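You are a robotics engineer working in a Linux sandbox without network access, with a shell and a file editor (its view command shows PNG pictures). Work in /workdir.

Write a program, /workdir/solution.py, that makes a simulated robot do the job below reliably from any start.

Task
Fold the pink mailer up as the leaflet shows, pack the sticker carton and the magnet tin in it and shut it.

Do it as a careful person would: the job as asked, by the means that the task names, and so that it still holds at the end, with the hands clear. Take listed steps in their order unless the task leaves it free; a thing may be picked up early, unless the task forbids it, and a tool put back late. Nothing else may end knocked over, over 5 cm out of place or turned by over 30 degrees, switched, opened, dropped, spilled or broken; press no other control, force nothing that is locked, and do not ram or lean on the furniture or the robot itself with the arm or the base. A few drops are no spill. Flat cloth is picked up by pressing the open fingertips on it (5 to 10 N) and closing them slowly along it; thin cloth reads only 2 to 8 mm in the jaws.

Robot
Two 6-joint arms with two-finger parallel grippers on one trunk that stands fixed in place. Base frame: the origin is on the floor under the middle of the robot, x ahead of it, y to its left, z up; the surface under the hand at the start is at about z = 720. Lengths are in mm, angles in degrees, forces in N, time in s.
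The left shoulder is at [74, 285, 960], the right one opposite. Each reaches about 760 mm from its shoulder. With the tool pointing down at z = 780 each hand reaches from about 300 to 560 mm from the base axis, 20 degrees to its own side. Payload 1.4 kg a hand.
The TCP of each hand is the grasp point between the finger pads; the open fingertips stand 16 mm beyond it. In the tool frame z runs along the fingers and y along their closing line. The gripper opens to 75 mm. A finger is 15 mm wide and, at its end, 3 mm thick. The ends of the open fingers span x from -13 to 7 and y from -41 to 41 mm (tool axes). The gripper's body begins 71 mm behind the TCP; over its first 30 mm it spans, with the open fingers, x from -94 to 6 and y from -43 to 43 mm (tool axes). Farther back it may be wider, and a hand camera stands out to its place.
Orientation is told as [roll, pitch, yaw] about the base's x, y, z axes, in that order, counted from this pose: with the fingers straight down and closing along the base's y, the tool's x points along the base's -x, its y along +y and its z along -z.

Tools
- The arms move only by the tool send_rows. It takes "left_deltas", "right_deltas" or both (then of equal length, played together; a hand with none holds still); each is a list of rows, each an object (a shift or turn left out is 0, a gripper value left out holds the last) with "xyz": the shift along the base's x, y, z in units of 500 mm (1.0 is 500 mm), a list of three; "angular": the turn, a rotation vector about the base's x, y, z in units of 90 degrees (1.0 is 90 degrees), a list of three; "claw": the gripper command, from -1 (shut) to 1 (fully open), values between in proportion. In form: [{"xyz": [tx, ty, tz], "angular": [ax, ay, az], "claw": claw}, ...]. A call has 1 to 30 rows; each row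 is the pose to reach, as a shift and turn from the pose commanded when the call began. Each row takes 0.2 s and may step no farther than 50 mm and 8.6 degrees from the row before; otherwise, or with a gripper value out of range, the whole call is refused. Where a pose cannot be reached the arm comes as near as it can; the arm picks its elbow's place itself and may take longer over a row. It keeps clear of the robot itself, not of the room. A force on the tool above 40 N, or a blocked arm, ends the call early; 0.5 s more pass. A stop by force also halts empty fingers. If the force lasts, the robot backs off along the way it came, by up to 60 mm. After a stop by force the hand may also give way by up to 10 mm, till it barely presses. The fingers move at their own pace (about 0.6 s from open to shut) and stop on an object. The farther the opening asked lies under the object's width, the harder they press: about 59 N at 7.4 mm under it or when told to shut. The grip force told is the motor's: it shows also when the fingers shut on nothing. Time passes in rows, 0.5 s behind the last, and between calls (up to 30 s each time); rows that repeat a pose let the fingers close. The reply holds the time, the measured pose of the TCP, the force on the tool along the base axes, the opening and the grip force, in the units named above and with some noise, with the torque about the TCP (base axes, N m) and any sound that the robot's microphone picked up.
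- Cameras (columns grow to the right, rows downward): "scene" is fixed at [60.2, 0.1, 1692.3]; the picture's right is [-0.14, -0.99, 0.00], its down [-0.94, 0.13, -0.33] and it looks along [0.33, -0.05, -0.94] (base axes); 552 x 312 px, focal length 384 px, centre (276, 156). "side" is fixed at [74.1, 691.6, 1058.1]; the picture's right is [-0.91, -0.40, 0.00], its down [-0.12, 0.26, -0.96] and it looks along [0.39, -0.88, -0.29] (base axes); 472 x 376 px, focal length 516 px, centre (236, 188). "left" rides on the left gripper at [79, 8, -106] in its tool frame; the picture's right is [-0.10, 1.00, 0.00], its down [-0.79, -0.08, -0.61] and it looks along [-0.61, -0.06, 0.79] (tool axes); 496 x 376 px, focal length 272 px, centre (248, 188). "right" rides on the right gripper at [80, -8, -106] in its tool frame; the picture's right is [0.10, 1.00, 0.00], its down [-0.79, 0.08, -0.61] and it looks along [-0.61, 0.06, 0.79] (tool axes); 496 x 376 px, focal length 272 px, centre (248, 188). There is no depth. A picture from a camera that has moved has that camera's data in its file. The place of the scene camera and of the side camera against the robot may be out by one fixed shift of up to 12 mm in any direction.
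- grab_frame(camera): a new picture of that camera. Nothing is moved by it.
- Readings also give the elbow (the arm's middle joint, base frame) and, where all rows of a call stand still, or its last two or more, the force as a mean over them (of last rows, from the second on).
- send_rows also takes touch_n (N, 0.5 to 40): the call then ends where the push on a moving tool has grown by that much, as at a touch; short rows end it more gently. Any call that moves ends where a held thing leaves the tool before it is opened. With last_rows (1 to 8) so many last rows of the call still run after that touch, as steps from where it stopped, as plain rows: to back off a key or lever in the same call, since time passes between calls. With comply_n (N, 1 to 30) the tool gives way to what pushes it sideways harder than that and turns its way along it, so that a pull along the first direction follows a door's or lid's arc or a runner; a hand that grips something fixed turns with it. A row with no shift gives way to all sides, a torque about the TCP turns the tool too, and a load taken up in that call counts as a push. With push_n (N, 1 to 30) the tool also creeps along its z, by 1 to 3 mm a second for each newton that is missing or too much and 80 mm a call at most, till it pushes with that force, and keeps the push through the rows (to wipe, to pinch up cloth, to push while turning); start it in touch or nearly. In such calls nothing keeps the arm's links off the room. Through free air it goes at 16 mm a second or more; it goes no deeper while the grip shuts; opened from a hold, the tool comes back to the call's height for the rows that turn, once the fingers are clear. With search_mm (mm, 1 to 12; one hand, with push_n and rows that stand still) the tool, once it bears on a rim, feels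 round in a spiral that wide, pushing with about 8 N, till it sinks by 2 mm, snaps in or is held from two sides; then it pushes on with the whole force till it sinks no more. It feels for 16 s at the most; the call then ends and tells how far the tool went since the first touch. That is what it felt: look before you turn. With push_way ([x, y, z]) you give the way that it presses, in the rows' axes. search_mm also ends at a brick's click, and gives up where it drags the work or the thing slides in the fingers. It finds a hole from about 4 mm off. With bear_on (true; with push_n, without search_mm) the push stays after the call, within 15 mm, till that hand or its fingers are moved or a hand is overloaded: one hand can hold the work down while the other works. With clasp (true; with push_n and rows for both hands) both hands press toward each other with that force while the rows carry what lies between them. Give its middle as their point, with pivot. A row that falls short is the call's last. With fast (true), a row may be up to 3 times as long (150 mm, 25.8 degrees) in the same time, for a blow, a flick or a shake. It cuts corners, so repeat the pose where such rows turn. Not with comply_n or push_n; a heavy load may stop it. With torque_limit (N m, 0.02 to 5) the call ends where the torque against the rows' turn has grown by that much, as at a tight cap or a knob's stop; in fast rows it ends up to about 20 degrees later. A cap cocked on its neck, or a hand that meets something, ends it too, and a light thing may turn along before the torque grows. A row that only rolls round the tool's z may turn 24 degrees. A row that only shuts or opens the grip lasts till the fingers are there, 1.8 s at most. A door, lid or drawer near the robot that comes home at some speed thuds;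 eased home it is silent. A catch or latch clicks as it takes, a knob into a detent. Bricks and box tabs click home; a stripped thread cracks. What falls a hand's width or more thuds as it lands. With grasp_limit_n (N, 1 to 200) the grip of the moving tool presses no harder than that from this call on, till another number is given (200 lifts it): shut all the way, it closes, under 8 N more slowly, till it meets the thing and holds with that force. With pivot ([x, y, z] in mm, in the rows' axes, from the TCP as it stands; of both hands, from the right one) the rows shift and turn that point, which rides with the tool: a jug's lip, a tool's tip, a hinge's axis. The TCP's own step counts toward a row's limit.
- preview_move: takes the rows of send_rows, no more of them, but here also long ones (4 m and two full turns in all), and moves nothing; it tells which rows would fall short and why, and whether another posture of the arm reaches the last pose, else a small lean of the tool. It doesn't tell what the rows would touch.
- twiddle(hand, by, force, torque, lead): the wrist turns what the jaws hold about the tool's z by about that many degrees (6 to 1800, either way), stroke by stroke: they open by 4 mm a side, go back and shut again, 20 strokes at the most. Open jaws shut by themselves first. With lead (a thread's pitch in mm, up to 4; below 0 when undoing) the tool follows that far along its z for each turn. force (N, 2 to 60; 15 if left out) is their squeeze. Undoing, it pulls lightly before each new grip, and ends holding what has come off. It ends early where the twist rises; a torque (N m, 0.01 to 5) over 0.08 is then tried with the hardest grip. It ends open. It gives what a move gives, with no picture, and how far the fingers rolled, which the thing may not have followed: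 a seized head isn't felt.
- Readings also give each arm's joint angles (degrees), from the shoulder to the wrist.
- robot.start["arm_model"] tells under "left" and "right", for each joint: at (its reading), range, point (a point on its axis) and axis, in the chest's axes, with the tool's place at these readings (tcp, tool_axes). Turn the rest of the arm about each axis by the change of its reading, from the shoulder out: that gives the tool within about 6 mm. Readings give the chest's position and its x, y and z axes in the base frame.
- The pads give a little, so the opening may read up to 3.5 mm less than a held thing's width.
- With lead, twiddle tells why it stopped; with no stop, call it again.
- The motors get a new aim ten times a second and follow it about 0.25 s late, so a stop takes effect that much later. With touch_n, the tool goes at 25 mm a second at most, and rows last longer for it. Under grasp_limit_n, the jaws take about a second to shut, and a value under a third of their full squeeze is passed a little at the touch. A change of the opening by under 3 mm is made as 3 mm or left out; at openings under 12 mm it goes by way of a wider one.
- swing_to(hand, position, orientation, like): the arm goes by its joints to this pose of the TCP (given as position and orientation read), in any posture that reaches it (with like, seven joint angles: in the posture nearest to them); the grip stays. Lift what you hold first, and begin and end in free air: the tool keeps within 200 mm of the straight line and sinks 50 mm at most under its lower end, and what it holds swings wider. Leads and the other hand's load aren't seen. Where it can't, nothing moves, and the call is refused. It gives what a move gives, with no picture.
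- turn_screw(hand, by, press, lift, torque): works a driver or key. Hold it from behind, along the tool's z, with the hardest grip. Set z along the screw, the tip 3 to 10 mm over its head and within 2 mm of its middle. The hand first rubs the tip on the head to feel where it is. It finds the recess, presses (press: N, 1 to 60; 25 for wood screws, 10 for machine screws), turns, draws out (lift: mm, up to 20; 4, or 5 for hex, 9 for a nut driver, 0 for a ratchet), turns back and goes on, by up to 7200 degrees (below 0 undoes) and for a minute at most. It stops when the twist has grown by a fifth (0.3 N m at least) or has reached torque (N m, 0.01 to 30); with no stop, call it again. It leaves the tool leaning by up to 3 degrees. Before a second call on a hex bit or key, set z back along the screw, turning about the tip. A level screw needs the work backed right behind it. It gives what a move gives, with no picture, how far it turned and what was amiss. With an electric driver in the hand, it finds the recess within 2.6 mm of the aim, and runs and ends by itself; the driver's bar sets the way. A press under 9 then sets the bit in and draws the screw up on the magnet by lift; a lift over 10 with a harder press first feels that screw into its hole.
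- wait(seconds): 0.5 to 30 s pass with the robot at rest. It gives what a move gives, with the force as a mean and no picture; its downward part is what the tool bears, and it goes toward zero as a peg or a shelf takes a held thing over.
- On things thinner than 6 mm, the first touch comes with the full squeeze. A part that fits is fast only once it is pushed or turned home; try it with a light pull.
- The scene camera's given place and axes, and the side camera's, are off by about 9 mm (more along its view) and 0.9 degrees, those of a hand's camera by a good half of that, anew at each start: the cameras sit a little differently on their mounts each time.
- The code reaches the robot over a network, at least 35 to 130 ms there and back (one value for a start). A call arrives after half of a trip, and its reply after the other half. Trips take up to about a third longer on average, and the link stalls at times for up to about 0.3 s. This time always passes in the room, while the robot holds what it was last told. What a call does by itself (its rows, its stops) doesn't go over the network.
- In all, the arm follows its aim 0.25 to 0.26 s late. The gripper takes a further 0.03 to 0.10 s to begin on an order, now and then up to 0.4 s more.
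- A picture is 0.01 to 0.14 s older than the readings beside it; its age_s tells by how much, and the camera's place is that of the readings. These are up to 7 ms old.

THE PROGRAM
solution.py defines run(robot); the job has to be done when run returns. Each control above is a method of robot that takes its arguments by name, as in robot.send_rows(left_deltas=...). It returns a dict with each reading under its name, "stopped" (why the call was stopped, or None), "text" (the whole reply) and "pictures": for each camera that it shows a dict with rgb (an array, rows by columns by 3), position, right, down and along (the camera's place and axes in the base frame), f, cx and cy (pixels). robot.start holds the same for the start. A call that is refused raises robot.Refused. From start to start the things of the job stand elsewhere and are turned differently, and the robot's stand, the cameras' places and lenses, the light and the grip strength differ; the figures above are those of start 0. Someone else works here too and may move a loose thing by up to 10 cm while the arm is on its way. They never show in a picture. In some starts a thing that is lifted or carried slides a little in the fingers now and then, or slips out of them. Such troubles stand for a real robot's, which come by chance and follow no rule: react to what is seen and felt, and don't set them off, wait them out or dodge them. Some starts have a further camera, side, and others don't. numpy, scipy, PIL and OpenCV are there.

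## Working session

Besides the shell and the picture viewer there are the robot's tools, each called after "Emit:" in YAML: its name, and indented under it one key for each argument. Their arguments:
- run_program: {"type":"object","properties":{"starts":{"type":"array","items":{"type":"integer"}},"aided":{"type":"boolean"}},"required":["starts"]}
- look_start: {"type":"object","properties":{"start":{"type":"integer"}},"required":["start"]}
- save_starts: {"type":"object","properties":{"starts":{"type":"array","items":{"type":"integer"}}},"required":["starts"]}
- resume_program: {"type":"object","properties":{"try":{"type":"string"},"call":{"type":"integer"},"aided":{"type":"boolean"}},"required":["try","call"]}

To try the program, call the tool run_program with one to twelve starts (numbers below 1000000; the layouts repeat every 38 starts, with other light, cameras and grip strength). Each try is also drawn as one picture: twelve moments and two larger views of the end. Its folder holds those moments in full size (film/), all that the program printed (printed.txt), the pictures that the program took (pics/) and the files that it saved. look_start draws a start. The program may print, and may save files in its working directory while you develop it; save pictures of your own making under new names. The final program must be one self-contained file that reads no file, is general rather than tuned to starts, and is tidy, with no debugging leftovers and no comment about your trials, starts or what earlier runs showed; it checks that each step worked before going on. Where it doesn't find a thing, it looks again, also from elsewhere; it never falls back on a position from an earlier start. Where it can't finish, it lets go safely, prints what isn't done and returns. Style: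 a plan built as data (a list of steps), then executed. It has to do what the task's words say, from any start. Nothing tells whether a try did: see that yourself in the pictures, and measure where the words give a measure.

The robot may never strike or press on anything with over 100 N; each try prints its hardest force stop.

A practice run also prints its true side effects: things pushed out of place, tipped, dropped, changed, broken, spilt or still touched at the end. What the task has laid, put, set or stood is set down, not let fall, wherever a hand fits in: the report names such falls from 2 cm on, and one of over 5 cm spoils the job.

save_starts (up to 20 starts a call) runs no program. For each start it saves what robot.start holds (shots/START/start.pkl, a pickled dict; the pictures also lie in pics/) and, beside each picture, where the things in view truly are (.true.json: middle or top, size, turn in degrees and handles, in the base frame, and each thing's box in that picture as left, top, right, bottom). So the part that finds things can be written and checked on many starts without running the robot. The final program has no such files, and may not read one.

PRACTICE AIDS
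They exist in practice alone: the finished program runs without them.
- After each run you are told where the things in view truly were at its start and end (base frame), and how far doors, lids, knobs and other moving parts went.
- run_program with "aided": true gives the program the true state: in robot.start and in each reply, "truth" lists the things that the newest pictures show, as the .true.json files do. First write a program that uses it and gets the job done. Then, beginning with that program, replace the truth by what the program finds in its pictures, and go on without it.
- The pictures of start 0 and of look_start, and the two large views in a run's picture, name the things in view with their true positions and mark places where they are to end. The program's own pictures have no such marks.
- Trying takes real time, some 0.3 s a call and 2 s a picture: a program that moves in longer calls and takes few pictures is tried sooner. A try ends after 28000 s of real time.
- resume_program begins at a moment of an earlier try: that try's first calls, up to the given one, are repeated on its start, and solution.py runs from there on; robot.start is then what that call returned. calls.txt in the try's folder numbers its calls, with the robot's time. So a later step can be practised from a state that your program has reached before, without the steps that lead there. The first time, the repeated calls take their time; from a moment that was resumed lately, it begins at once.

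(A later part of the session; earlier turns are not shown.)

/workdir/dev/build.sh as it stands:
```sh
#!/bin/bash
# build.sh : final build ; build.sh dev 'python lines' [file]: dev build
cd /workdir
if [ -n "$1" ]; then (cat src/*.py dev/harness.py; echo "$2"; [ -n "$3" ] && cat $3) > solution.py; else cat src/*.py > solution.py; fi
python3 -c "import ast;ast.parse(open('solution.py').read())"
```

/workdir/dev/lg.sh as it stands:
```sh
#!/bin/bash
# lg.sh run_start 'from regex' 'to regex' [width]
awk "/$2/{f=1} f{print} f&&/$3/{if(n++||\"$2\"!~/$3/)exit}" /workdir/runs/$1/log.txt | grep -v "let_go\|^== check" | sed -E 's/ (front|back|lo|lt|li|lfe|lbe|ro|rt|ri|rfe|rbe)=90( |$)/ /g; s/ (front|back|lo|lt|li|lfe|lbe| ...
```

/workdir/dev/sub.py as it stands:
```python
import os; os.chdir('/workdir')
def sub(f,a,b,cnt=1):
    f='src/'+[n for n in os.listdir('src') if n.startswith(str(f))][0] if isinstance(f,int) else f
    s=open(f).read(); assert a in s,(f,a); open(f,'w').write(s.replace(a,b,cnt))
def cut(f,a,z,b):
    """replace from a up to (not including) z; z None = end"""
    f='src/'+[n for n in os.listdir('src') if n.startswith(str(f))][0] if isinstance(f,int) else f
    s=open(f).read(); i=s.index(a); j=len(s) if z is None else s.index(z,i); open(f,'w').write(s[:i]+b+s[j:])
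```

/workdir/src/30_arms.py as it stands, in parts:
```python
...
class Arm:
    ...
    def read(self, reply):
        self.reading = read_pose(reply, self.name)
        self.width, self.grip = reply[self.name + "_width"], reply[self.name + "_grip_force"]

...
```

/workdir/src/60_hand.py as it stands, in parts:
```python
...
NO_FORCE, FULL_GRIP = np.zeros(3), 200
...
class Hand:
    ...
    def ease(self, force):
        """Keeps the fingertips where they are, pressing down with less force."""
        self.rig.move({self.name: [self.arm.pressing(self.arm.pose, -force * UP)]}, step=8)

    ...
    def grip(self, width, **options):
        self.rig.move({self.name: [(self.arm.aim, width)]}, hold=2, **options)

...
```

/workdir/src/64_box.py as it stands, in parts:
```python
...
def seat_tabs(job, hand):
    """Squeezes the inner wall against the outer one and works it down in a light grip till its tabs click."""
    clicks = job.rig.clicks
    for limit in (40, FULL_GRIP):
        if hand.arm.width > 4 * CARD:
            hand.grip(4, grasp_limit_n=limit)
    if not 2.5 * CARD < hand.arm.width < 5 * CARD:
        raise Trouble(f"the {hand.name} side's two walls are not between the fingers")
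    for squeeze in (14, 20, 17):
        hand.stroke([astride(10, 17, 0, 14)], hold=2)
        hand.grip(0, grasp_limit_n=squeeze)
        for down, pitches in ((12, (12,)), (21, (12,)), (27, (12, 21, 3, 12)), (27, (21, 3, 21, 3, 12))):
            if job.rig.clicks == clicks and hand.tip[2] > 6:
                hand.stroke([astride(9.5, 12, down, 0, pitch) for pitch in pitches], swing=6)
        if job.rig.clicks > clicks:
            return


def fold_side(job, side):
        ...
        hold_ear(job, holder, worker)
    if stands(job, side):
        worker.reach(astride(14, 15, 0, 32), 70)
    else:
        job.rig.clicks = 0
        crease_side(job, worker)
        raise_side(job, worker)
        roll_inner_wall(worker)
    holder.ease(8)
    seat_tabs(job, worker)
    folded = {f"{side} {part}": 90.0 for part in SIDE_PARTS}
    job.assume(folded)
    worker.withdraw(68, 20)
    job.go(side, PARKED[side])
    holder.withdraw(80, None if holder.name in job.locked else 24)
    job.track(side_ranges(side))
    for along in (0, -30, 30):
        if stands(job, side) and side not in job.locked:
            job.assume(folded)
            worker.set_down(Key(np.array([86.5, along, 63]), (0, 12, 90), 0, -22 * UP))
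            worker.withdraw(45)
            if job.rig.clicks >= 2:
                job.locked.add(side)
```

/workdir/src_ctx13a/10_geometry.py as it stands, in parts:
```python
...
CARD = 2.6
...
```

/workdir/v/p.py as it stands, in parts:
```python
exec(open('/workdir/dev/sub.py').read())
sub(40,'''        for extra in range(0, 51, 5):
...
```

Emit:
resume_program:
  try: "075_start2"
  call: 450
  aided: true

```text
start 2: the program ran to its end; ended at 703 s after 59 calls; force stops 1, the hardest at 40 N; side effects: none; picture: runs/076_start2/film.png
truly, at the start (base frame, mm): pink mailer middle [404.0, -142.0, 721.0], turned -93.0 degrees; sticker carton middle [511.0, 222.0, 728.0], turned 3.0 degrees; pink mailer inside top [408.0, -142.0, 723.0], turned -93.0 degrees; magnet tin middle [519.0, -375.0, 728.0], turned -101.0 degrees; pink mailer right inner wall middle [395.0, -329.0, 721.0], turned to 0.0 degrees (shut 90.0, open 0.0); pink mailer right wall top middle [397.0, -297.0, 721.0], turned to 0.0 degrees (shut 90.0, open 0.0); pink mailer right front ear middle [314.0, -253.0, 721.0], turned to -0.0 degrees (shut 90.0, open 0.0); pink mailer right outer wall middle [398.0, -264.0, 721.0], turned to -0.0 degrees (shut 90.0, open 0.0)
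truly, at the end (base frame, mm): pink mailer middle [408.0, 4.0, 721.0], turned -92.0 degrees; sticker carton middle [440.0, 387.0, 728.0], turned 2.0 degrees; pink mailer inside top [412.0, 4.0, 723.0], turned -92.0 degrees; magnet tin middle [519.0, -375.0, 728.0], turned -101.0 degrees; pink mailer right wall top middle [405.0, -86.0, 780.0], turned to 93.7 degrees (shut 90.0, open 0.0); pink mailer left wall top middle [411.0, 94.0, 781.0], turned to 89.0 degrees (shut 90.0, open 0.0); pink mailer right lid wing middle [499.0, -103.0, 822.0], turned to 0.1 degrees (shut 90.0, open 0.0); pink mailer left front ear middle [379.0, 95.0, 750.0], turned to 89.5 degrees (shut 90.0, open 0.0); pink mailer right front ear middle [373.0, -85.0, 750.0], turned to 89.5 degrees (shut 90.0, open 0.0); pink mailer left lid wing middle [506.0, 105.0, 822.0], turned to -0.3 degrees (shut 90.0, open 0.0); pink mailer right outer wall middle [405.0, -89.0, 751.0], turned to 89.5 degrees (shut 90.0, open 0.0); pink mailer left outer wall middle [411.0, 98.0, 751.0], turned to 89.5 degrees (shut 90.0, open 0.0); pink mailer left inner wall middle [411.0, 90.0, 752.0], turned to 90.3 degrees (shut 90.0, open 0.0); pink mailer right inner wall middle [405.0, -82.0, 751.0], turned to 85.6 degrees (shut 90.0, open 0.0); pink mailer right back ear middle [437.0, -87.0, 750.0], turned to 89.5 degrees (shut 90.0, open 0.0); pink mailer left back ear middle [443.0, 93.0, 750.0], turned to 89.5 degrees (shut 90.0, open 0.0)
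truly, parts that move: pink mailer right inner wall turns from 90 (shut) to 0 (open) degrees: 0 at the start, 0 to 103.4 on the way, 85.6 at the end; pink mailer right wall top turns from 90 (shut) to 0 (open) degrees: 0 at the start, 0 to 98.3 on the way, 93.7 at the end; pink mailer right front ear turns from 90 (shut) to 0 (open) degrees: -0 at the start, -77.4 to 172 on the way, 89.5 at the end; pink mailer right outer wall turns from 90 (shut) to 0 (open) degrees: -0 at the start, -0 to 90.4 on the way, 89.5 at the end; pink mailer left inner wall turns from 90 (shut) to 0 (open) degrees: 0 at the start, 0 to 108.9 on the way, 90.3 at the end; pink mailer left wall top turns from 90 (shut) to 0 (open) degrees: 0 at the start, -0.1 to 99.1 on the way, 89 at the end; pink mailer right back ear turns from 90 (shut) to 0 (open) degrees: 0 at the start, -78.9 to 164.1 on the way, 89.5 at the end; pink mailer front wall turns from 90 (shut) to 0 (open) degrees: 0 at the start, 0 to 160.9 on the way, 89.3 at the end
end 8 (405,3,-93) err(-3,-1,-1) front=90 back=90 lid=-45 tuck=18[14] lo=90 lt=90 li=90 lfe=90 lbe=90 ro=90 rt=90 ri=90[86] rfe=90 rbe=90 real 104s
```

```bash
cd /workdir; dev/lg.sh 076_start2 'raise_side' 'STEP 8' 200 | head -36
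```

```text
466 raise_side l(-170,1,54.7) w0 F(0,0,0) | lo=31
467 follow l(-140,-1,78.8) w0 F(1,0,1) | li=20 lo=53 lbe=86
468 follow l(-119,3,81.7) w30 F(2,0,-1) | li=25 lt=8 lo=69 lbe=88
469 follow l(-101,1,69.3) w55 F(1,0,-2) | li=30 lt=11 lfe=89 lo=81
470 follow l(-92,1,57.9) w64 F(1,0,-2)
471 follow l(-84,0,50.5) w62 F(2,0,-3) | li=41 lt=18
472 follow l(-79,0,42.5) w58 F(1,0,-3) | li=44 lt=44
473 follow l(-73,-2,37.1) w52 F(-1,-1,-2) | lt=62
474 follow l(-74,-3,31.5) w46 F(-1,-1,0) | lt=78
475 follow l(-76,-3,31.6) w42 F(-1,0,-2) | lt=87
476 follow l(-80,-1,20.7) w33 F(0,0,-3) | li=47 lt=99
477 roll_inner_wall l(-79,-2,14.4) w32 F(0,0,-3) | li=53
478 roll_inner_wall l(-81,0,14.6) w32 F(-1,0,0)
479 ease r(30,-13,2.4) w0 F(0,0,-9)
480 grip l(-84,-2,14.9) w19.8 g32 F(-1,1,0) | li=83 lt=82
[481] stopped: stopped in row 2 (right hand): the force on the tool passed its limit  before [0.6, 2.1, 2.4] [-2.1, -1.1, 8.9] after [1.0, -1.1, -0.3] [-1.5, 0.2, 0.9]
483 grip l(-89,-2,15.6) w8.7 g41 F(0,0,0) | li=108 lt=73
484 seat_tabs l(-90,-1,14.3) w14 F(0,0,1) | lt=70
485 grip l(-90,-2,13.9) w9.0 g22 F(0,0,2) | li=105 lt=75
486 seat_tabs l(-91,-3,12.5) w9.0 g23 F(0,0,-13)
487 seat_tabs l(-91,-4,11.5) w9.0 g22 F(0,0,-21)
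[488] ['heard: click, click']
488 seat_tabs l(-93,-7,4.3) w9.0 g23 F(0,0,-24) | li=99 lt=82
489 withdraw l(-92,-3,8.0) w9.0 g22 F(0,0,-1)
490 grip l(-92,-5,7.7) w20 F(0,0,-1)
491 withdraw l(-94,-22,67.9) w20 F(0,0,1)
493 withdraw r(42,-31,79.9) w0 F(0,0,0)
[498] LOOK 0.72 n 712 1s (408,2,-92) err(0,-2,0) front=88 lid=-43 tuck=16 lo=89 lt=105[82] li=86[98] lfe=91 ri=90[86] 
500 reach l(-84,0,76.5) w0 F(0,1,-2)
502 set_down l(-87,-5,56.4) w0 F(0,0,-20) | li=91 lt=89
503 withdraw l(-90,-13,98.4) w0 F(1,-1,1)
[508] LOOK 0.77 n 745 1s (405,3,-93) err(-3,-1,-1) lid=-45 tuck=18[14] ri=90[86] 
STEP 8 @455 fold and lock the left side: ok x1 (405,3,-93) err(-3,-1,-1) lid=-45 tuck=18[14] ri=90[86] 
```

```bash
cd /workdir; python3 - <<'EOF'
exec(open('dev/sub.py').read())
sub(64,'''    for limit in (40, FULL_GRIP):
        if hand.arm.width > 4 * CARD:
            hand.grip(4, grasp_limit_n=limit)
''','''    hand.grip(4, grasp_limit_n=FULL_GRIP)
''')
sub(64,'''    holder.ease(8)
    seat_tabs''','''    holder.ease(8)
    worker.grip(4, grasp_limit_n=40)
    if job.locked:
        holder.ease(-4)
    seat_tabs''')
sub(64,'None if holder.name in job.locked else 24','None if job.locked else 24')
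sub(60,'"""Keeps the fingertips where they are, pressing down with less force."""','"""Presses down with less force where the fingertips are; a force below 0 lifts them a little."""')
EOF
dev/build.sh dev 'CHEAT=False'
```

```text
(no output)
```

Emit:
run_program:
  starts: [38,39,43,44,46,48,49,50,52,65,69,74]
  aided: true

```text
start 38: the program ran to its end; ended at 1003 s after 704 calls; force stops 0; side effects: none; picture: runs/077_start38/film.png
truly, at the start (base frame, mm): pink mailer middle [371.0, -136.0, 721.0], turned -17.0 degrees; sticker carton middle [348.0, 199.0, 728.0], turned -45.0 degrees; pink mailer inside top [373.0, -132.0, 723.0], turned -17.0 degrees; magnet tin middle [403.0, -407.0, 728.0], turned -75.0 degrees; pink mailer left back ear middle [287.0, -21.0, 721.0], turned to 0.0 degrees (shut 90.0, open 0.0); pink mailer left lid wing middle [323.0, 58.0, 721.0], turned to 0.0 degrees (shut 90.0, open 0.0); pink mailer left wall top middle [223.0, -90.0, 721.0], turned to -0.0 degrees (shut 90.0, open 0.0); pink mailer left outer wall middle [254.0, -99.0, 721.0], turned to -0.0 degrees (shut 90.0, open 0.0); pink mailer left inner wall middle [192.0, -80.0, 721.0], turned to -0.0 degrees (shut 90.0, open 0.0); pink mailer back wall middle [397.0, -54.0, 721.0], turned to -0.0 degrees (shut 90.0, open 0.0); pink mailer lid middle [422.0, 27.0, 721.0], turned to -0.0 degrees (shut 90.0, open 0.0); pink mailer tuck flap middle [446.0, 104.0, 721.0], turned to 0.0 degrees (shut 90.0, open 0.0); pink mailer left front ear middle [237.0, -183.0, 721.0], turned to -0.0 degrees (shut 90.0, open 0.0); pink mailer front wall middle [346.0, -218.0, 721.0], turned to 0.0 degrees (shut 90.0, open 0.0); pink mailer right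 lid wing middle [521.0, -3.0, 721.0], turned to 0.0 degrees (shut 90.0, open 0.0); pink mailer right back ear middle [506.0, -89.0, 721.0], turned to 0.0 degrees (shut 90.0, open 0.0)
truly, at the end (base frame, mm): pink mailer middle [409.0, -8.0, 721.0], turned -116.0 degrees; sticker carton middle [427.0, 3.0, 731.0], turned -26.0 degrees; pink mailer inside top [412.0, -10.0, 723.0], turned -116.0 degrees; magnet tin middle [396.0, -40.0, 731.0], turned -11.0 degrees; pink mailer right wall top middle [370.0, -89.0, 781.0], turned to 88.5 degrees (shut 90.0, open 0.0); pink mailer right outer wall middle [368.0, -92.0, 751.0], turned to 89.5 degrees (shut 90.0, open 0.0); pink mailer right back ear middle [398.0, -103.0, 749.0], turned to 89.5 degrees (shut 90.0, open 0.0); pink mailer right inner wall middle [371.0, -86.0, 752.0], turned to 90.8 degrees (shut 90.0, open 0.0); pink mailer right lid wing middle [374.0, -82.0, 756.0], turned to 90.4 degrees (shut 90.0, open 0.0); pink mailer right front ear middle [341.0, -76.0, 750.0], turned to 89.5 degrees (shut 90.0, open 0.0); pink mailer left front ear middle [419.0, 87.0, 750.0], turned to 89.5 degrees (shut 90.0, open 0.0); pink mailer left wall top middle [447.0, 74.0, 780.0], turned to 93.6 degrees (shut 90.0, open 0.0); pink mailer left outer wall middle [449.0, 77.0, 751.0], turned to 89.5 degrees (shut 90.0, open 0.0); pink mailer left inner wall middle [446.0, 70.0, 751.0], turned to 85.7 degrees (shut 90.0, open 0.0); pink mailer left lid wing middle [444.0, 66.0, 757.0], turned to 90.7 degrees (shut 90.0, open 0.0); pink mailer front wall middle [357.0, 17.0, 751.0], turned to 89.5 degrees (shut 90.0, open 0.0)
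truly, parts that move: pink mailer left back ear turns from 90 (shut) to 0 (open) degrees: 0 at the start, -78.9 to 159.5 on the way, 89.5 at the end; pink mailer left lid wing turns from 90 (shut) to 0 (open) degrees: 0 at the start, 0 to 172 on the way, 90.7 at the end; pink mailer left wall top turns from 90 (shut) to 0 (open) degrees: -0 at the start, -0 to 99.4 on the way, 93.6 at the end; pink mailer left outer wall turns from 90 (shut) to 0 (open) degrees: -0 at the start, -0 to 90.4 on the way, 89.5 at the end; pink mailer left inner wall turns from 90 (shut) to 0 (open) degrees: -0 at the start, -0 to 109.5 on the way, 85.7 at the end; pink mailer back wall turns from 90 (shut) to 0 (open) degrees: -0 at the start, -1.1 to 161.6 on the way, 90.9 at the end; pink mailer lid turns from 90 (shut) to 0 (open) degrees: -0 at the start, -72.4 to 91.5 on the way, 91.5 at the end; pink mailer tuck flap turns from 90 (shut) to 0 (open) degrees: 0 at the start, 0 to 124 on the way, 88 at the end
end 14 (406,-11,-115) err(-3,-3,1) front=90 back=90 lid=91 tuck=84[88] lo=90 lt=90 li=90[86] lfe=90 lbe=90 lw=88 ro=90 rt=90 ri=90 rfe=90 rbe=90 rw=90 real 1589s

start 39: the program ran to its end; ended at 660 s after 464 calls; force stops 0; side effects: none; picture: runs/077_start39/film.png
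truly, at the start (base frame, mm): pink mailer middle [293.0, -98.0, 721.0], turned -81.0 degrees; sticker carton middle [384.0, 206.0, 728.0], turned -19.0 degrees; pink mailer inside top [297.0, -97.0, 723.0], turned -81.0 degrees; magnet tin middle [385.0, -393.0, 728.0], turned 109.0 degrees; pink mailer left back ear middle [358.0, 29.0, 721.0], turned to 0.0 degrees (shut 90.0, open 0.0); pink mailer left inner wall middle [263.0, 88.0, 721.0], turned to 0.0 degrees (shut 90.0, open 0.0); pink mailer left wall top middle [268.0, 56.0, 721.0], turned to 0.0 degrees (shut 90.0, open 0.0); pink mailer left outer wall middle [273.0, 23.0, 721.0], turned to -0.0 degrees (shut 90.0, open 0.0); pink mailer left lid wing middle [446.0, 32.0, 721.0], turned to 0.0 degrees (shut 90.0, open 0.0); pink mailer left front ear middle [191.0, 2.0, 721.0], turned to -0.0 degrees (shut 90.0, open 0.0); pink mailer right wall top middle [318.0, -252.0, 721.0], turned to 0.0 degrees (shut 90.0, open 0.0); pink mailer right outer wall middle [313.0, -219.0, 721.0], turned to -0.0 degrees (shut 90.0, open 0.0); pink mailer right inner wall middle [323.0, -284.0, 721.0], turned to 0.0 degrees (shut 90.0, open 0.0); pink mailer back wall middle [378.0, -84.0, 721.0], turned to -0.0 degrees (shut 90.0, open 0.0); pink mailer right front ear middle [228.0, -225.0, 721.0], turned to -0.0 degrees (shut 90.0, open 0.0); pink mailer right back ear middle [395.0, -198.0, 721.0], turned to 0.0 degrees (shut 90.0, open 0.0)
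truly, at the end (base frame, mm): pink mailer middle [379.0, 62.0, 721.0], turned -53.0 degrees; sticker carton middle [400.0, 387.0, 728.0], turned 0.0 degrees; pink mailer inside top [382.0, 65.0, 723.0], turned -53.0 degrees; magnet tin middle [385.0, -393.0, 728.0], turned 109.0 degrees; pink mailer left lid wing middle [400.0, 208.0, 820.0], turned to 0.0 degrees (shut 90.0, open 0.0); pink mailer left inner wall middle [265.0, 212.0, 722.0], turned to 0.0 degrees (shut 90.0, open 0.0); pink mailer left back ear middle [373.0, 196.0, 747.0], turned to -36.9 degrees (shut 90.0, open 0.0); pink mailer left wall top middle [285.0, 186.0, 722.0], turned to 0.0 degrees (shut 90.0, open 0.0); pink mailer left outer wall middle [305.0, 160.0, 722.0], turned to 0.5 degrees (shut 90.0, open 0.0); pink mailer tuck flap middle [504.0, 157.0, 880.0], turned to 11.8 degrees (shut 90.0, open 0.0); pink mailer lid middle [462.0, 126.0, 819.0], turned to -35.1 degrees (shut 90.0, open 0.0); pink mailer left front ear middle [253.0, 107.0, 748.0], turned to -31.6 degrees (shut 90.0, open 0.0); pink mailer back wall middle [428.0, 100.0, 751.0], turned to 80.8 degrees (shut 90.0, open 0.0); pink mailer right front ear middle [385.0, -70.0, 747.0], turned to -38.8 degrees (shut 90.0, open 0.0); pink mailer front wall middle [331.0, 26.0, 750.0], turned to 82.3 degrees (shut 90.0, open 0.0); pink mailer right inner wall middle [493.0, -87.0, 722.0], turned to 0.7 degrees (shut 90.0, open 0.0)
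truly, parts that move: pink mailer left back ear turns from 90 (shut) to 0 (open) degrees: 0 at the start, -77 to 0 on the way, -36.9 at the end; pink mailer left inner wall turns from 90 (shut) to 0 (open) degrees: 0 at the start, 0 to 0 on the way, 0 at the end; pink mailer left wall top turns from 90 (shut) to 0 (open) degrees: 0 at the start, -0.1 to 0 on the way, 0 at the end; pink mailer left outer wall turns from 90 (shut) to 0 (open) degrees: -0 at the start, -0 to 0.6 on the way, 0.5 at the end; pink mailer left lid wing turns from 90 (shut) to 0 (open) degrees: 0 at the start, 0 to 0.1 on the way, 0 at the end; pink mailer left front ear turns from 90 (shut) to 0 (open) degrees: -0 at the start, -78.9 to 0.1 on the way, -31.6 at the end; pink mailer right wall top turns from 90 (shut) to 0 (open) degrees: 0 at the start, 0 to 1.2 on the way, 0.7 at the end; pink mailer right outer wall turns from 90 (shut) to 0 (open) degrees: -0 at the start, -1.6 to 0.9 on the way, 0 at the end
5@226 fold the right ears in: FAILED x5 
end 5 (378,60,-53) err(-1,-2,0) front=82 back=80 lid=-34 tuck=9 lfe=-33 lbe=-36 rfe=-40 rbe=62 rw=0[22] real 900s

start 43: the program ran to its end; ended at 1085 s after 795 calls; force stops 0; side effects: none; picture: runs/077_start43/film.png
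truly, at the start (base frame, mm): pink mailer middle [362.0, -28.0, 721.0], turned -56.0 degrees; sticker carton middle [366.0, 275.0, 728.0], turned 169.0 degrees; pink mailer inside top [365.0, -26.0, 723.0], turned -56.0 degrees; magnet tin middle [394.0, -364.0, 728.0], turned -164.0 degrees; pink mailer left outer wall middle [294.0, 74.0, 721.0], turned to -0.0 degrees (shut 90.0, open 0.0); pink mailer left wall top middle [276.0, 101.0, 721.0], turned to 0.0 degrees (shut 90.0, open 0.0); pink mailer left back ear middle [369.0, 114.0, 721.0], turned to 0.0 degrees (shut 90.0, open 0.0); pink mailer left inner wall middle [258.0, 128.0, 721.0], turned to 0.0 degrees (shut 90.0, open 0.0); pink mailer left front ear middle [228.0, 20.0, 721.0], turned to -0.0 degrees (shut 90.0, open 0.0); pink mailer back wall middle [434.0, 19.0, 721.0], turned to -0.0 degrees (shut 90.0, open 0.0); pink mailer left lid wing middle [447.0, 153.0, 721.0], turned to 0.0 degrees (shut 90.0, open 0.0); pink mailer front wall middle [291.0, -76.0, 721.0], turned to 0.0 degrees (shut 90.0, open 0.0); pink mailer right front ear middle [355.0, -171.0, 721.0], turned to -0.0 degrees (shut 90.0, open 0.0); pink mailer lid middle [504.0, 66.0, 721.0], turned to -0.0 degrees (shut 90.0, open 0.0); pink mailer right outer wall middle [430.0, -131.0, 721.0], turned to -0.0 degrees (shut 90.0, open 0.0); pink mailer right back ear middle [496.0, -77.0, 721.0], turned to 0.0 degrees (shut 90.0, open 0.0)
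truly, at the end (base frame, mm): pink mailer middle [406.0, -17.0, 721.0], turned -115.0 degrees; sticker carton middle [421.0, -3.0, 731.0], turned 154.0 degrees; pink mailer inside top [409.0, -19.0, 723.0], turned -115.0 degrees; magnet tin middle [394.0, -47.0, 731.0], turned -100.0 degrees; pink mailer right wall top middle [368.0, -99.0, 780.0], turned to 90.7 degrees (shut 90.0, open 0.0); pink mailer right outer wall middle [366.0, -102.0, 751.0], turned to 89.5 degrees (shut 90.0, open 0.0); pink mailer right back ear middle [396.0, -112.0, 749.0], turned to 89.5 degrees (shut 90.0, open 0.0); pink mailer right inner wall middle [369.0, -95.0, 751.0], turned to 88.6 degrees (shut 90.0, open 0.0); pink mailer right lid wing middle [372.0, -91.0, 757.0], turned to 92.2 degrees (shut 90.0, open 0.0); pink mailer right front ear middle [339.0, -85.0, 750.0], turned to 89.5 degrees (shut 90.0, open 0.0); pink mailer left front ear middle [415.0, 78.0, 750.0], turned to 89.5 degrees (shut 90.0, open 0.0); pink mailer left wall top middle [444.0, 65.0, 780.0], turned to 92.8 degrees (shut 90.0, open 0.0); pink mailer left outer wall middle [446.0, 68.0, 751.0], turned to 89.5 degrees (shut 90.0, open 0.0); pink mailer left inner wall middle [443.0, 61.0, 751.0], turned to 86.5 degrees (shut 90.0, open 0.0); pink mailer left lid wing middle [441.0, 56.0, 757.0], turned to 90.9 degrees (shut 90.0, open 0.0); pink mailer lid middle [406.0, -17.0, 778.0], turned to 91.4 degrees (shut 90.0, open 0.0)
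truly, parts that move: pink mailer left outer wall turns from 90 (shut) to 0 (open) degrees: -0 at the start, -0 to 90.4 on the way, 89.5 at the end; pink mailer left wall top turns from 90 (shut) to 0 (open) degrees: 0 at the start, -0.1 to 99 on the way, 92.8 at the end; pink mailer left back ear turns from 90 (shut) to 0 (open) degrees: 0 at the start, -78.9 to 161 on the way, 89.5 at the end; pink mailer left inner wall turns from 90 (shut) to 0 (open) degrees: 0 at the start, 0 to 107.2 on the way, 86.5 at the end; pink mailer left front ear turns from 90 (shut) to 0 (open) degrees: -0 at the start, -77.3 to 169.2 on the way, 89.5 at the end; pink mailer back wall turns from 90 (shut) to 0 (open) degrees: -0 at the start, -0 to 161.7 on the way, 91 at the end; pink mailer left lid wing turns from 90 (shut) to 0 (open) degrees: 0 at the start, -0.1 to 172 on the way, 90.9 at the end; pink mailer front wall turns from 90 (shut) to 0 (open) degrees: 0 at the start, 0 to 160.9 on the way, 89.4 at the end
12@597 pack the carton: ok x2 Trying to pack the carton: the carton is not firmly in the fingers
13@666 pack the tin: ok x2 Trying to pack the tin: the tin is not firmly in the fingers
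end 14 (402,-14,-115) err(-4,3,-0) front=90 back=90 lid=83[91] tuck=84 lo=90 lt=90 li=90 lfe=90 lbe=90 lw=94 ro=90 rt=90 ri=90 rfe=90 rbe=90 rw=93 real 1620s

start 44: the program ran to its end; ended at 1126 s after 773 calls; force stops 0; side effects: none; picture: runs/077_start44/film.png
truly, at the start (base frame, mm): pink mailer middle [359.0, 61.0, 721.0], turned -115.0 degrees; sticker carton middle [367.0, 347.0, 728.0], turned -99.0 degrees; pink mailer inside top [363.0, 59.0, 723.0], turned -115.0 degrees; magnet tin middle [448.0, -279.0, 728.0], turned -111.0 degrees; pink mailer left front ear middle [331.0, 201.0, 721.0], turned to -0.0 degrees (shut 90.0, open 0.0); pink mailer right inner wall middle [279.0, -110.0, 721.0], turned to 0.0 degrees (shut 90.0, open 0.0); pink mailer right wall top middle [293.0, -80.0, 721.0], turned to 0.0 degrees (shut 90.0, open 0.0); pink mailer right outer wall middle [307.0, -51.0, 721.0], turned to -0.0 degrees (shut 90.0, open 0.0); pink mailer left outer wall middle [411.0, 172.0, 721.0], turned to -0.0 degrees (shut 90.0, open 0.0); pink mailer left wall top middle [425.0, 202.0, 721.0], turned to 0.0 degrees (shut 90.0, open 0.0); pink mailer right back ear middle [387.0, -79.0, 721.0], turned to 0.0 degrees (shut 90.0, open 0.0); pink mailer left inner wall middle [439.0, 231.0, 721.0], turned to 0.0 degrees (shut 90.0, open 0.0); pink mailer front wall middle [281.0, 97.0, 721.0], turned to 0.0 degrees (shut 90.0, open 0.0); pink mailer right front ear middle [234.0, -7.0, 721.0], turned to -0.0 degrees (shut 90.0, open 0.0); pink mailer right lid wing middle [470.0, -106.0, 721.0], turned to 0.0 degrees (shut 90.0, open 0.0); pink mailer left back ear middle [485.0, 129.0, 721.0], turned to 0.0 degrees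 (shut 90.0, open 0.0)
truly, at the end (base frame, mm): pink mailer middle [407.0, -15.0, 721.0], turned -115.0 degrees; sticker carton middle [427.0, 0.0, 731.0], turned 155.0 degrees; pink mailer inside top [411.0, -17.0, 723.0], turned -115.0 degrees; magnet tin middle [396.0, -46.0, 731.0], turned -47.0 degrees; pink mailer right wall top middle [369.0, -97.0, 781.0], turned to 89.2 degrees (shut 90.0, open 0.0); pink mailer right outer wall middle [367.0, -100.0, 751.0], turned to 89.5 degrees (shut 90.0, open 0.0); pink mailer right back ear middle [397.0, -110.0, 749.0], turned to 89.5 degrees (shut 90.0, open 0.0); pink mailer right inner wall middle [370.0, -93.0, 752.0], turned to 90.1 degrees (shut 90.0, open 0.0); pink mailer right lid wing middle [373.0, -89.0, 757.0], turned to 92.1 degrees (shut 90.0, open 0.0); pink mailer right front ear middle [340.0, -83.0, 750.0], turned to 89.5 degrees (shut 90.0, open 0.0); pink mailer left front ear middle [417.0, 80.0, 750.0], turned to 89.5 degrees (shut 90.0, open 0.0); pink mailer left wall top middle [446.0, 66.0, 780.0], turned to 92.8 degrees (shut 90.0, open 0.0); pink mailer left outer wall middle [447.0, 69.0, 751.0], turned to 89.5 degrees (shut 90.0, open 0.0); pink mailer left inner wall middle [444.0, 63.0, 751.0], turned to 86.5 degrees (shut 90.0, open 0.0); pink mailer left lid wing middle [442.0, 58.0, 757.0], turned to 92.6 degrees (shut 90.0, open 0.0); pink mailer lid middle [408.0, -15.0, 778.0], turned to 91.5 degrees (shut 90.0, open 0.0)
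truly, parts that move: pink mailer left front ear turns from 90 (shut) to 0 (open) degrees: -0 at the start, -78.9 to 170.4 on the way, 89.5 at the end; pink mailer right inner wall turns from 90 (shut) to 0 (open) degrees: 0 at the start, 0 to 110 on the way, 90.1 at the end; pink mailer right wall top turns from 90 (shut) to 0 (open) degrees: 0 at the start, 0 to 99.2 on the way, 89.2 at the end; pink mailer right outer wall turns from 90 (shut) to 0 (open) degrees: -0 at the start, -0 to 90.4 on the way, 89.5 at the end; pink mailer left outer wall turns from 90 (shut) to 0 (open) degrees: -0 at the start, -0 to 90.4 on the way, 89.5 at the end; pink mailer left wall top turns from 90 (shut) to 0 (open) degrees: 0 at the start, 0 to 99.1 on the way, 92.8 at the end; pink mailer right back ear turns from 90 (shut) to 0 (open) degrees: 0 at the start, -77.5 to 164.7 on the way, 89.5 at the end; pink mailer left inner wall turns from 90 (shut) to 0 (open) degrees: 0 at the start, 0 to 107.5 on the way, 86.5 at the end
13@656 pack the tin: ok x2 Trying to pack the tin: the tin has been moved
end 14 (405,-13,-116) err(-2,2,-1) front=90 back=90 lid=83[92] tuck=84 lo=90 lt=90 li=90 lfe=90 lbe=90 lw=94 ro=90 rt=90 ri=90 rfe=90 rbe=90 rw=94 real 1698s

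start 46: the program ran to its end; ended at 1072 s after 772 calls; force stops 0; side effects: none; picture: runs/077_start46/film.png
truly, at the start (base frame, mm): pink mailer middle [316.0, -126.0, 721.0], turned -56.0 degrees; sticker carton middle [311.0, 150.0, 728.0], turned -3.0 degrees; pink mailer inside top [320.0, -124.0, 723.0], turned -56.0 degrees; magnet tin middle [348.0, -439.0, 728.0], turned -166.0 degrees; pink mailer left back ear middle [321.0, 17.0, 721.0], turned to 0.0 degrees (shut 90.0, open 0.0); pink mailer left outer wall middle [247.0, -24.0, 721.0], turned to -0.0 degrees (shut 90.0, open 0.0); pink mailer left wall top middle [228.0, 3.0, 721.0], turned to 0.0 degrees (shut 90.0, open 0.0); pink mailer left inner wall middle [210.0, 30.0, 721.0], turned to 0.0 degrees (shut 90.0, open 0.0); pink mailer left lid wing middle [399.0, 56.0, 721.0], turned to 0.0 degrees (shut 90.0, open 0.0); pink mailer left front ear middle [182.0, -79.0, 721.0], turned to -0.0 degrees (shut 90.0, open 0.0); pink mailer back wall middle [387.0, -77.0, 721.0], turned to -0.0 degrees (shut 90.0, open 0.0); pink mailer right front ear middle [311.0, -268.0, 721.0], turned to -0.0 degrees (shut 90.0, open 0.0); pink mailer right wall top middle [404.0, -255.0, 721.0], turned to 0.0 degrees (shut 90.0, open 0.0); pink mailer right outer wall middle [386.0, -227.0, 721.0], turned to -0.0 degrees (shut 90.0, open 0.0); pink mailer right inner wall middle [422.0, -281.0, 721.0], turned to 0.0 degrees (shut 90.0, open 0.0); pink mailer lid middle [457.0, -30.0, 721.0], turned to -0.0 degrees (shut 90.0, open 0.0)
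truly, at the end (base frame, mm): pink mailer middle [406.0, -12.0, 721.0], turned -116.0 degrees; sticker carton middle [420.0, 6.0, 731.0], turned -26.0 degrees; pink mailer inside top [409.0, -14.0, 723.0], turned -116.0 degrees; magnet tin middle [390.0, -45.0, 731.0], turned -101.0 degrees; pink mailer right wall top middle [367.0, -93.0, 780.0], turned to 90.8 degrees (shut 90.0, open 0.0); pink mailer right outer wall middle [365.0, -96.0, 751.0], turned to 89.5 degrees (shut 90.0, open 0.0); pink mailer right back ear middle [395.0, -107.0, 749.0], turned to 89.5 degrees (shut 90.0, open 0.0); pink mailer right inner wall middle [368.0, -90.0, 751.0], turned to 88.5 degrees (shut 90.0, open 0.0); pink mailer right lid wing middle [371.0, -86.0, 756.0], turned to 90.6 degrees (shut 90.0, open 0.0); pink mailer right front ear middle [338.0, -80.0, 750.0], turned to 89.5 degrees (shut 90.0, open 0.0); pink mailer left front ear middle [416.0, 83.0, 750.0], turned to 89.5 degrees (shut 90.0, open 0.0); pink mailer left wall top middle [445.0, 69.0, 780.0], turned to 92.8 degrees (shut 90.0, open 0.0); pink mailer left outer wall middle [446.0, 72.0, 751.0], turned to 89.5 degrees (shut 90.0, open 0.0); pink mailer left inner wall middle [443.0, 66.0, 751.0], turned to 86.5 degrees (shut 90.0, open 0.0); pink mailer left lid wing middle [442.0, 61.0, 757.0], turned to 91.4 degrees (shut 90.0, open 0.0); pink mailer left back ear middle [473.0, 56.0, 749.0], turned to 89.5 degrees (shut 90.0, open 0.0)
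truly, parts that move: pink mailer left back ear turns from 90 (shut) to 0 (open) degrees: 0 at the start, -78.9 to 165 on the way, 89.5 at the end; pink mailer left outer wall turns from 90 (shut) to 0 (open) degrees: -0 at the start, -0 to 90.4 on the way, 89.5 at the end; pink mailer left wall top turns from 90 (shut) to 0 (open) degrees: 0 at the start, 0 to 99.3 on the way, 92.8 at the end; pink mailer left inner wall turns from 90 (shut) to 0 (open) degrees: 0 at the start, 0 to 106.8 on the way, 86.5 at the end; pink mailer left lid wing turns from 90 (shut) to 0 (open) degrees: 0 at the start, -0.3 to 172 on the way, 91.4 at the end; pink mailer left front ear turns from 90 (shut) to 0 (open) degrees: -0 at the start, -78.9 to 169.5 on the way, 89.5 at the end; pink mailer back wall turns from 90 (shut) to 0 (open) degrees: -0 at the start, -0 to 161.6 on the way, 91.2 at the end; pink mailer right front ear turns from 90 (shut) to 0 (open) degrees: -0 at the start, -78.9 to 171.2 on the way, 89.5 at the end
end 14 (406,-10,-116) err(-0,2,-0) front=90 back=90 lid=110[91] tuck=78[88] lo=90 lt=90 li=90 lfe=90 lbe=90 lw=92 ro=90 rt=90 ri=90 rfe=90 rbe=90 rw=90 real 1684s

start 48: the program ran to its end; ended at 1056 s after 731 calls; force stops 0; side effects: none; picture: runs/077_start48/film.png
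truly, at the start (base frame, mm): pink mailer middle [448.0, -149.0, 721.0], turned -99.0 degrees; sticker carton middle [526.0, 188.0, 728.0], turned -135.0 degrees; pink mailer inside top [452.0, -150.0, 723.0], turned -99.0 degrees; magnet tin middle [517.0, -401.0, 728.0], turned 94.0 degrees; pink mailer right wall top middle [424.0, -303.0, 721.0], turned to 0.0 degrees (shut 90.0, open 0.0); pink mailer right inner wall middle [419.0, -335.0, 721.0], turned to 0.0 degrees (shut 90.0, open 0.0); pink mailer right outer wall middle [429.0, -271.0, 721.0], turned to -0.0 degrees (shut 90.0, open 0.0); pink mailer right front ear middle [346.0, -249.0, 721.0], turned to -0.0 degrees (shut 90.0, open 0.0); pink mailer right back ear middle [514.0, -276.0, 721.0], turned to 0.0 degrees (shut 90.0, open 0.0); pink mailer front wall middle [363.0, -136.0, 721.0], turned to 0.0 degrees (shut 90.0, open 0.0); pink mailer back wall middle [533.0, -162.0, 721.0], turned to -0.0 degrees (shut 90.0, open 0.0); pink mailer right lid wing middle [601.0, -278.0, 721.0], turned to 0.0 degrees (shut 90.0, open 0.0); pink mailer lid middle [616.0, -175.0, 721.0], turned to -0.0 degrees (shut 90.0, open 0.0); pink mailer left front ear middle [382.0, -23.0, 721.0], turned to -0.0 degrees (shut 90.0, open 0.0); pink mailer left outer wall middle [467.0, -28.0, 721.0], turned to -0.0 degrees (shut 90.0, open 0.0); pink mailer left back ear middle [549.0, -49.0, 721.0], turned to 0.0 degrees (shut 90.0, open 0.0)
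truly, at the end (base frame, mm): pink mailer middle [410.0, -7.0, 721.0], turned -115.0 degrees; sticker carton middle [432.0, 4.0, 731.0], turned 155.0 degrees; pink mailer inside top [414.0, -9.0, 723.0], turned -115.0 degrees; magnet tin middle [399.0, -41.0, 731.0], turned 159.0 degrees; pink mailer right wall top middle [372.0, -89.0, 780.0], turned to 91.2 degrees (shut 90.0, open 0.0); pink mailer right outer wall middle [371.0, -92.0, 751.0], turned to 89.5 degrees (shut 90.0, open 0.0); pink mailer right back ear middle [401.0, -102.0, 749.0], turned to 89.5 degrees (shut 90.0, open 0.0); pink mailer right inner wall middle [374.0, -86.0, 751.0], turned to 88.2 degrees (shut 90.0, open 0.0); pink mailer right lid wing middle [377.0, -81.0, 757.0], turned to 92.2 degrees (shut 90.0, open 0.0); pink mailer right front ear middle [344.0, -76.0, 750.0], turned to 89.5 degrees (shut 90.0, open 0.0); pink mailer left front ear middle [419.0, 88.0, 750.0], turned to 89.5 degrees (shut 90.0, open 0.0); pink mailer left wall top middle [448.0, 74.0, 780.0], turned to 92.8 degrees (shut 90.0, open 0.0); pink mailer left outer wall middle [450.0, 77.0, 751.0], turned to 89.5 degrees (shut 90.0, open 0.0); pink mailer left inner wall middle [447.0, 71.0, 751.0], turned to 86.5 degrees (shut 90.0, open 0.0); pink mailer left lid wing middle [445.0, 66.0, 757.0], turned to 90.6 degrees (shut 90.0, open 0.0); pink mailer left back ear middle [476.0, 61.0, 749.0], turned to 89.5 degrees (shut 90.0, open 0.0)
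truly, parts that move: pink mailer right wall top turns from 90 (shut) to 0 (open) degrees: 0 at the start, 0 to 99.1 on the way, 91.2 at the end; pink mailer right inner wall turns from 90 (shut) to 0 (open) degrees: 0 at the start, 0 to 110.3 on the way, 88.2 at the end; pink mailer right outer wall turns from 90 (shut) to 0 (open) degrees: -0 at the start, -0 to 90.4 on the way, 89.5 at the end; pink mailer right front ear turns from 90 (shut) to 0 (open) degrees: -0 at the start, -76.6 to 172 on the way, 89.5 at the end; pink mailer right back ear turns from 90 (shut) to 0 (open) degrees: 0 at the start, -78.9 to 167.4 on the way, 89.5 at the end; pink mailer front wall turns from 90 (shut) to 0 (open) degrees: 0 at the start, 0 to 160.7 on the way, 89.5 at the end; pink mailer back wall turns from 90 (shut) to 0 (open) degrees: -0 at the start, -0 to 161.5 on the way, 90.9 at the end; pink mailer right lid wing turns from 90 (shut) to 0 (open) degrees: 0 at the start, -0.2 to 166.4 on the way, 92.2 at the end
end 14 (407,-11,-115) err(-3,-4,0) front=90 back=90 lid=84[92] tuck=85 lo=90 lt=90 li=90 lfe=90 lbe=90 lw=89 ro=90 rt=90 ri=90 rfe=90 rbe=90 rw=93 real 1622s

start 49: the program ran to its end; ended at 1056 s after 738 calls; force stops 0; side effects: none; picture: runs/077_start49/film.png
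truly, at the start (base frame, mm): pink mailer middle [332.0, 65.0, 721.0], turned 176.0 degrees; sticker carton middle [350.0, 332.0, 728.0], turned -59.0 degrees; pink mailer inside top [332.0, 61.0, 723.0], turned 176.0 degrees; magnet tin middle [339.0, -304.0, 728.0], turned 148.0 degrees; pink mailer left lid wing middle [424.0, -113.0, 721.0], turned to 0.0 degrees (shut 90.0, open 0.0); pink mailer lid middle [320.0, -105.0, 721.0], turned to -0.0 degrees (shut 90.0, open 0.0); pink mailer tuck flap middle [315.0, -185.0, 721.0], turned to 0.0 degrees (shut 90.0, open 0.0); pink mailer front wall middle [338.0, 151.0, 721.0], turned to 0.0 degrees (shut 90.0, open 0.0); pink mailer back wall middle [326.0, -21.0, 721.0], turned to -0.0 degrees (shut 90.0, open 0.0); pink mailer left back ear middle [441.0, -27.0, 721.0], turned to 0.0 degrees (shut 90.0, open 0.0); pink mailer left front ear middle [453.0, 142.0, 721.0], turned to -0.0 degrees (shut 90.0, open 0.0); pink mailer right lid wing middle [217.0, -98.0, 721.0], turned to 0.0 degrees (shut 90.0, open 0.0); pink mailer right front ear middle [224.0, 158.0, 721.0], turned to -0.0 degrees (shut 90.0, open 0.0); pink mailer left outer wall middle [455.0, 57.0, 721.0], turned to -0.0 degrees (shut 90.0, open 0.0); pink mailer right back ear middle [212.0, -11.0, 721.0], turned to 0.0 degrees (shut 90.0, open 0.0); pink mailer right outer wall middle [210.0, 74.0, 721.0], turned to -0.0 degrees (shut 90.0, open 0.0)
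truly, at the end (base frame, mm): pink mailer middle [405.0, -13.0, 721.0], turned -114.0 degrees; sticker carton middle [423.0, 1.0, 731.0], turned -23.0 degrees; pink mailer inside top [409.0, -15.0, 723.0], turned -114.0 degrees; magnet tin middle [397.0, -49.0, 731.0], turned -147.0 degrees; pink mailer right wall top middle [368.0, -95.0, 781.0], turned to 90.5 degrees (shut 90.0, open 0.0); pink mailer right outer wall middle [367.0, -98.0, 751.0], turned to 89.5 degrees (shut 90.0, open 0.0); pink mailer right back ear middle [397.0, -108.0, 749.0], turned to 89.5 degrees (shut 90.0, open 0.0); pink mailer right inner wall middle [370.0, -92.0, 751.0], turned to 88.9 degrees (shut 90.0, open 0.0); pink mailer right lid wing middle [373.0, -87.0, 757.0], turned to 92.4 degrees (shut 90.0, open 0.0); pink mailer right front ear middle [339.0, -82.0, 750.0], turned to 89.5 degrees (shut 90.0, open 0.0); pink mailer left front ear middle [413.0, 82.0, 750.0], turned to 89.5 degrees (shut 90.0, open 0.0); pink mailer left wall top middle [442.0, 69.0, 780.0], turned to 93.5 degrees (shut 90.0, open 0.0); pink mailer left outer wall middle [443.0, 72.0, 751.0], turned to 89.5 degrees (shut 90.0, open 0.0); pink mailer left inner wall middle [441.0, 66.0, 751.0], turned to 85.8 degrees (shut 90.0, open 0.0); pink mailer left lid wing middle [439.0, 61.0, 757.0], turned to 92.4 degrees (shut 90.0, open 0.0); pink mailer left back ear middle [470.0, 56.0, 749.0], turned to 89.5 degrees (shut 90.0, open 0.0)
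truly, parts that move: pink mailer left lid wing turns from 90 (shut) to 0 (open) degrees: 0 at the start, 0 to 171.5 on the way, 92.4 at the end; pink mailer lid turns from 90 (shut) to 0 (open) degrees: -0 at the start, -74.4 to 91.4 on the way, 91.4 at the end; pink mailer tuck flap turns from 90 (shut) to 0 (open) degrees: 0 at the start, 0 to 128.2 on the way, 88.1 at the end; pink mailer front wall turns from 90 (shut) to 0 (open) degrees: 0 at the start, 0 to 161.6 on the way, 89.4 at the end; pink mailer back wall turns from 90 (shut) to 0 (open) degrees: -0 at the start, -0 to 161.6 on the way, 91 at the end; pink mailer left back ear turns from 90 (shut) to 0 (open) degrees: 0 at the start, -78.9 to 160.4 on the way, 89.5 at the end; pink mailer left front ear turns from 90 (shut) to 0 (open) degrees: -0 at the start, -78.9 to 170 on the way, 89.5 at the end; pink mailer right lid wing turns from 90 (shut) to 0 (open) degrees: 0 at the start, 0 to 166.4 on the way, 92.4 at the end
12@586 pack the carton: ok x2 Trying to pack the carton: the carton has been moved
end 14 (401,-12,-115) err(-4,1,-1) front=90 back=90 lid=89 tuck=84[88] lo=90 lt=90 li=90[86] lfe=90 lbe=90 lw=92 ro=90 rt=90 ri=90 rfe=90 rbe=90 rw=91 real 1624s

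start 50: the program ran to its end; ended at 1130 s after 766 calls; force stops 0; side effects: none; picture: runs/077_start50/film.png
truly, at the start (base frame, mm): pink mailer middle [402.0, -155.0, 721.0], turned -159.0 degrees; sticker carton middle [423.0, 110.0, 728.0], turned 94.0 degrees; pink mailer inside top [404.0, -159.0, 723.0], turned -159.0 degrees; magnet tin middle [431.0, -500.0, 728.0], turned 9.0 degrees; pink mailer front wall middle [372.0, -75.0, 721.0], turned to 0.0 degrees (shut 90.0, open 0.0); pink mailer right front ear middle [265.0, -116.0, 721.0], turned to -0.0 degrees (shut 90.0, open 0.0); pink mailer right back ear middle [325.0, -275.0, 721.0], turned to 0.0 degrees (shut 90.0, open 0.0); pink mailer right wall top middle [256.0, -210.0, 721.0], turned to -0.0 degrees (shut 90.0, open 0.0); pink mailer right inner wall middle [226.0, -222.0, 721.0], turned to -0.0 degrees (shut 90.0, open 0.0); pink mailer right outer wall middle [287.0, -199.0, 721.0], turned to -0.0 degrees (shut 90.0, open 0.0); pink mailer left front ear middle [480.0, -35.0, 721.0], turned to -0.0 degrees (shut 90.0, open 0.0); pink mailer right lid wing middle [366.0, -352.0, 721.0], turned to 0.0 degrees (shut 90.0, open 0.0); pink mailer back wall middle [433.0, -235.0, 721.0], turned to -0.0 degrees (shut 90.0, open 0.0); pink mailer left outer wall middle [517.0, -111.0, 721.0], turned to -0.0 degrees (shut 90.0, open 0.0); pink mailer lid middle [463.0, -314.0, 721.0], turned to -0.0 degrees (shut 90.0, open 0.0); pink mailer left wall top middle [548.0, -100.0, 721.0], turned to 0.0 degrees (shut 90.0, open 0.0)
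truly, at the end (base frame, mm): pink mailer middle [409.0, -9.0, 721.0], turned -115.0 degrees; sticker carton middle [431.0, 4.0, 731.0], turned 155.0 degrees; pink mailer inside top [412.0, -11.0, 723.0], turned -115.0 degrees; magnet tin middle [396.0, -41.0, 731.0], turned 74.0 degrees; pink mailer right wall top middle [370.0, -91.0, 781.0], turned to 89.2 degrees (shut 90.0, open 0.0); pink mailer right outer wall middle [369.0, -94.0, 751.0], turned to 89.5 degrees (shut 90.0, open 0.0); pink mailer right back ear middle [398.0, -104.0, 749.0], turned to 89.5 degrees (shut 90.0, open 0.0); pink mailer right inner wall middle [372.0, -87.0, 752.0], turned to 90.1 degrees (shut 90.0, open 0.0); pink mailer right lid wing middle [374.0, -83.0, 756.0], turned to 90.7 degrees (shut 90.0, open 0.0); pink mailer right front ear middle [341.0, -77.0, 750.0], turned to 89.5 degrees (shut 90.0, open 0.0); pink mailer left front ear middle [418.0, 86.0, 750.0], turned to 89.5 degrees (shut 90.0, open 0.0); pink mailer left wall top middle [447.0, 72.0, 780.0], turned to 93.7 degrees (shut 90.0, open 0.0); pink mailer left outer wall middle [448.0, 75.0, 751.0], turned to 89.6 degrees (shut 90.0, open 0.0); pink mailer left inner wall middle [445.0, 69.0, 751.0], turned to 85.6 degrees (shut 90.0, open 0.0); pink mailer left lid wing middle [444.0, 64.0, 757.0], turned to 92.4 degrees (shut 90.0, open 0.0); pink mailer lid middle [409.0, -10.0, 778.0], turned to 91.5 degrees (shut 90.0, open 0.0)
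truly, parts that move: pink mailer front wall turns from 90 (shut) to 0 (open) degrees: 0 at the start, -0.1 to 157.2 on the way, 89.4 at the end; pink mailer right front ear turns from 90 (shut) to 0 (open) degrees: -0 at the start, -63.8 to 172 on the way, 89.5 at the end; pink mailer right back ear turns from 90 (shut) to 0 (open) degrees: 0 at the start, -78 to 167.5 on the way, 89.5 at the end; pink mailer right wall top turns from 90 (shut) to 0 (open) degrees: -0 at the start, -0.1 to 99.4 on the way, 89.2 at the end; pink mailer right inner wall turns from 90 (shut) to 0 (open) degrees: -0 at the start, -0 to 110.6 on the way, 90.1 at the end; pink mailer right outer wall turns from 90 (shut) to 0 (open) degrees: -0 at the start, -0 to 90.4 on the way, 89.5 at the end; pink mailer left front ear turns from 90 (shut) to 0 (open) degrees: -0 at the start, -63.8 to 172 on the way, 89.5 at the end; pink mailer right lid wing turns from 90 (shut) to 0 (open) degrees: 0 at the start, -1.1 to 171.3 on the way, 90.7 at the end
end 14 (407,-12,-115) err(-2,-3,-0) front=90 back=90 lid=84[92] tuck=84 lo=90 lt=90 li=90[86] lfe=90 lbe=90 lw=94 ro=90 rt=90 ri=90 rfe=90 rbe=90 rw=100[91] real 1701s

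start 52: the program ran to its end; ended at 1056 s after 744 calls; force stops 0; side effects: none; picture: runs/077_start52/film.png
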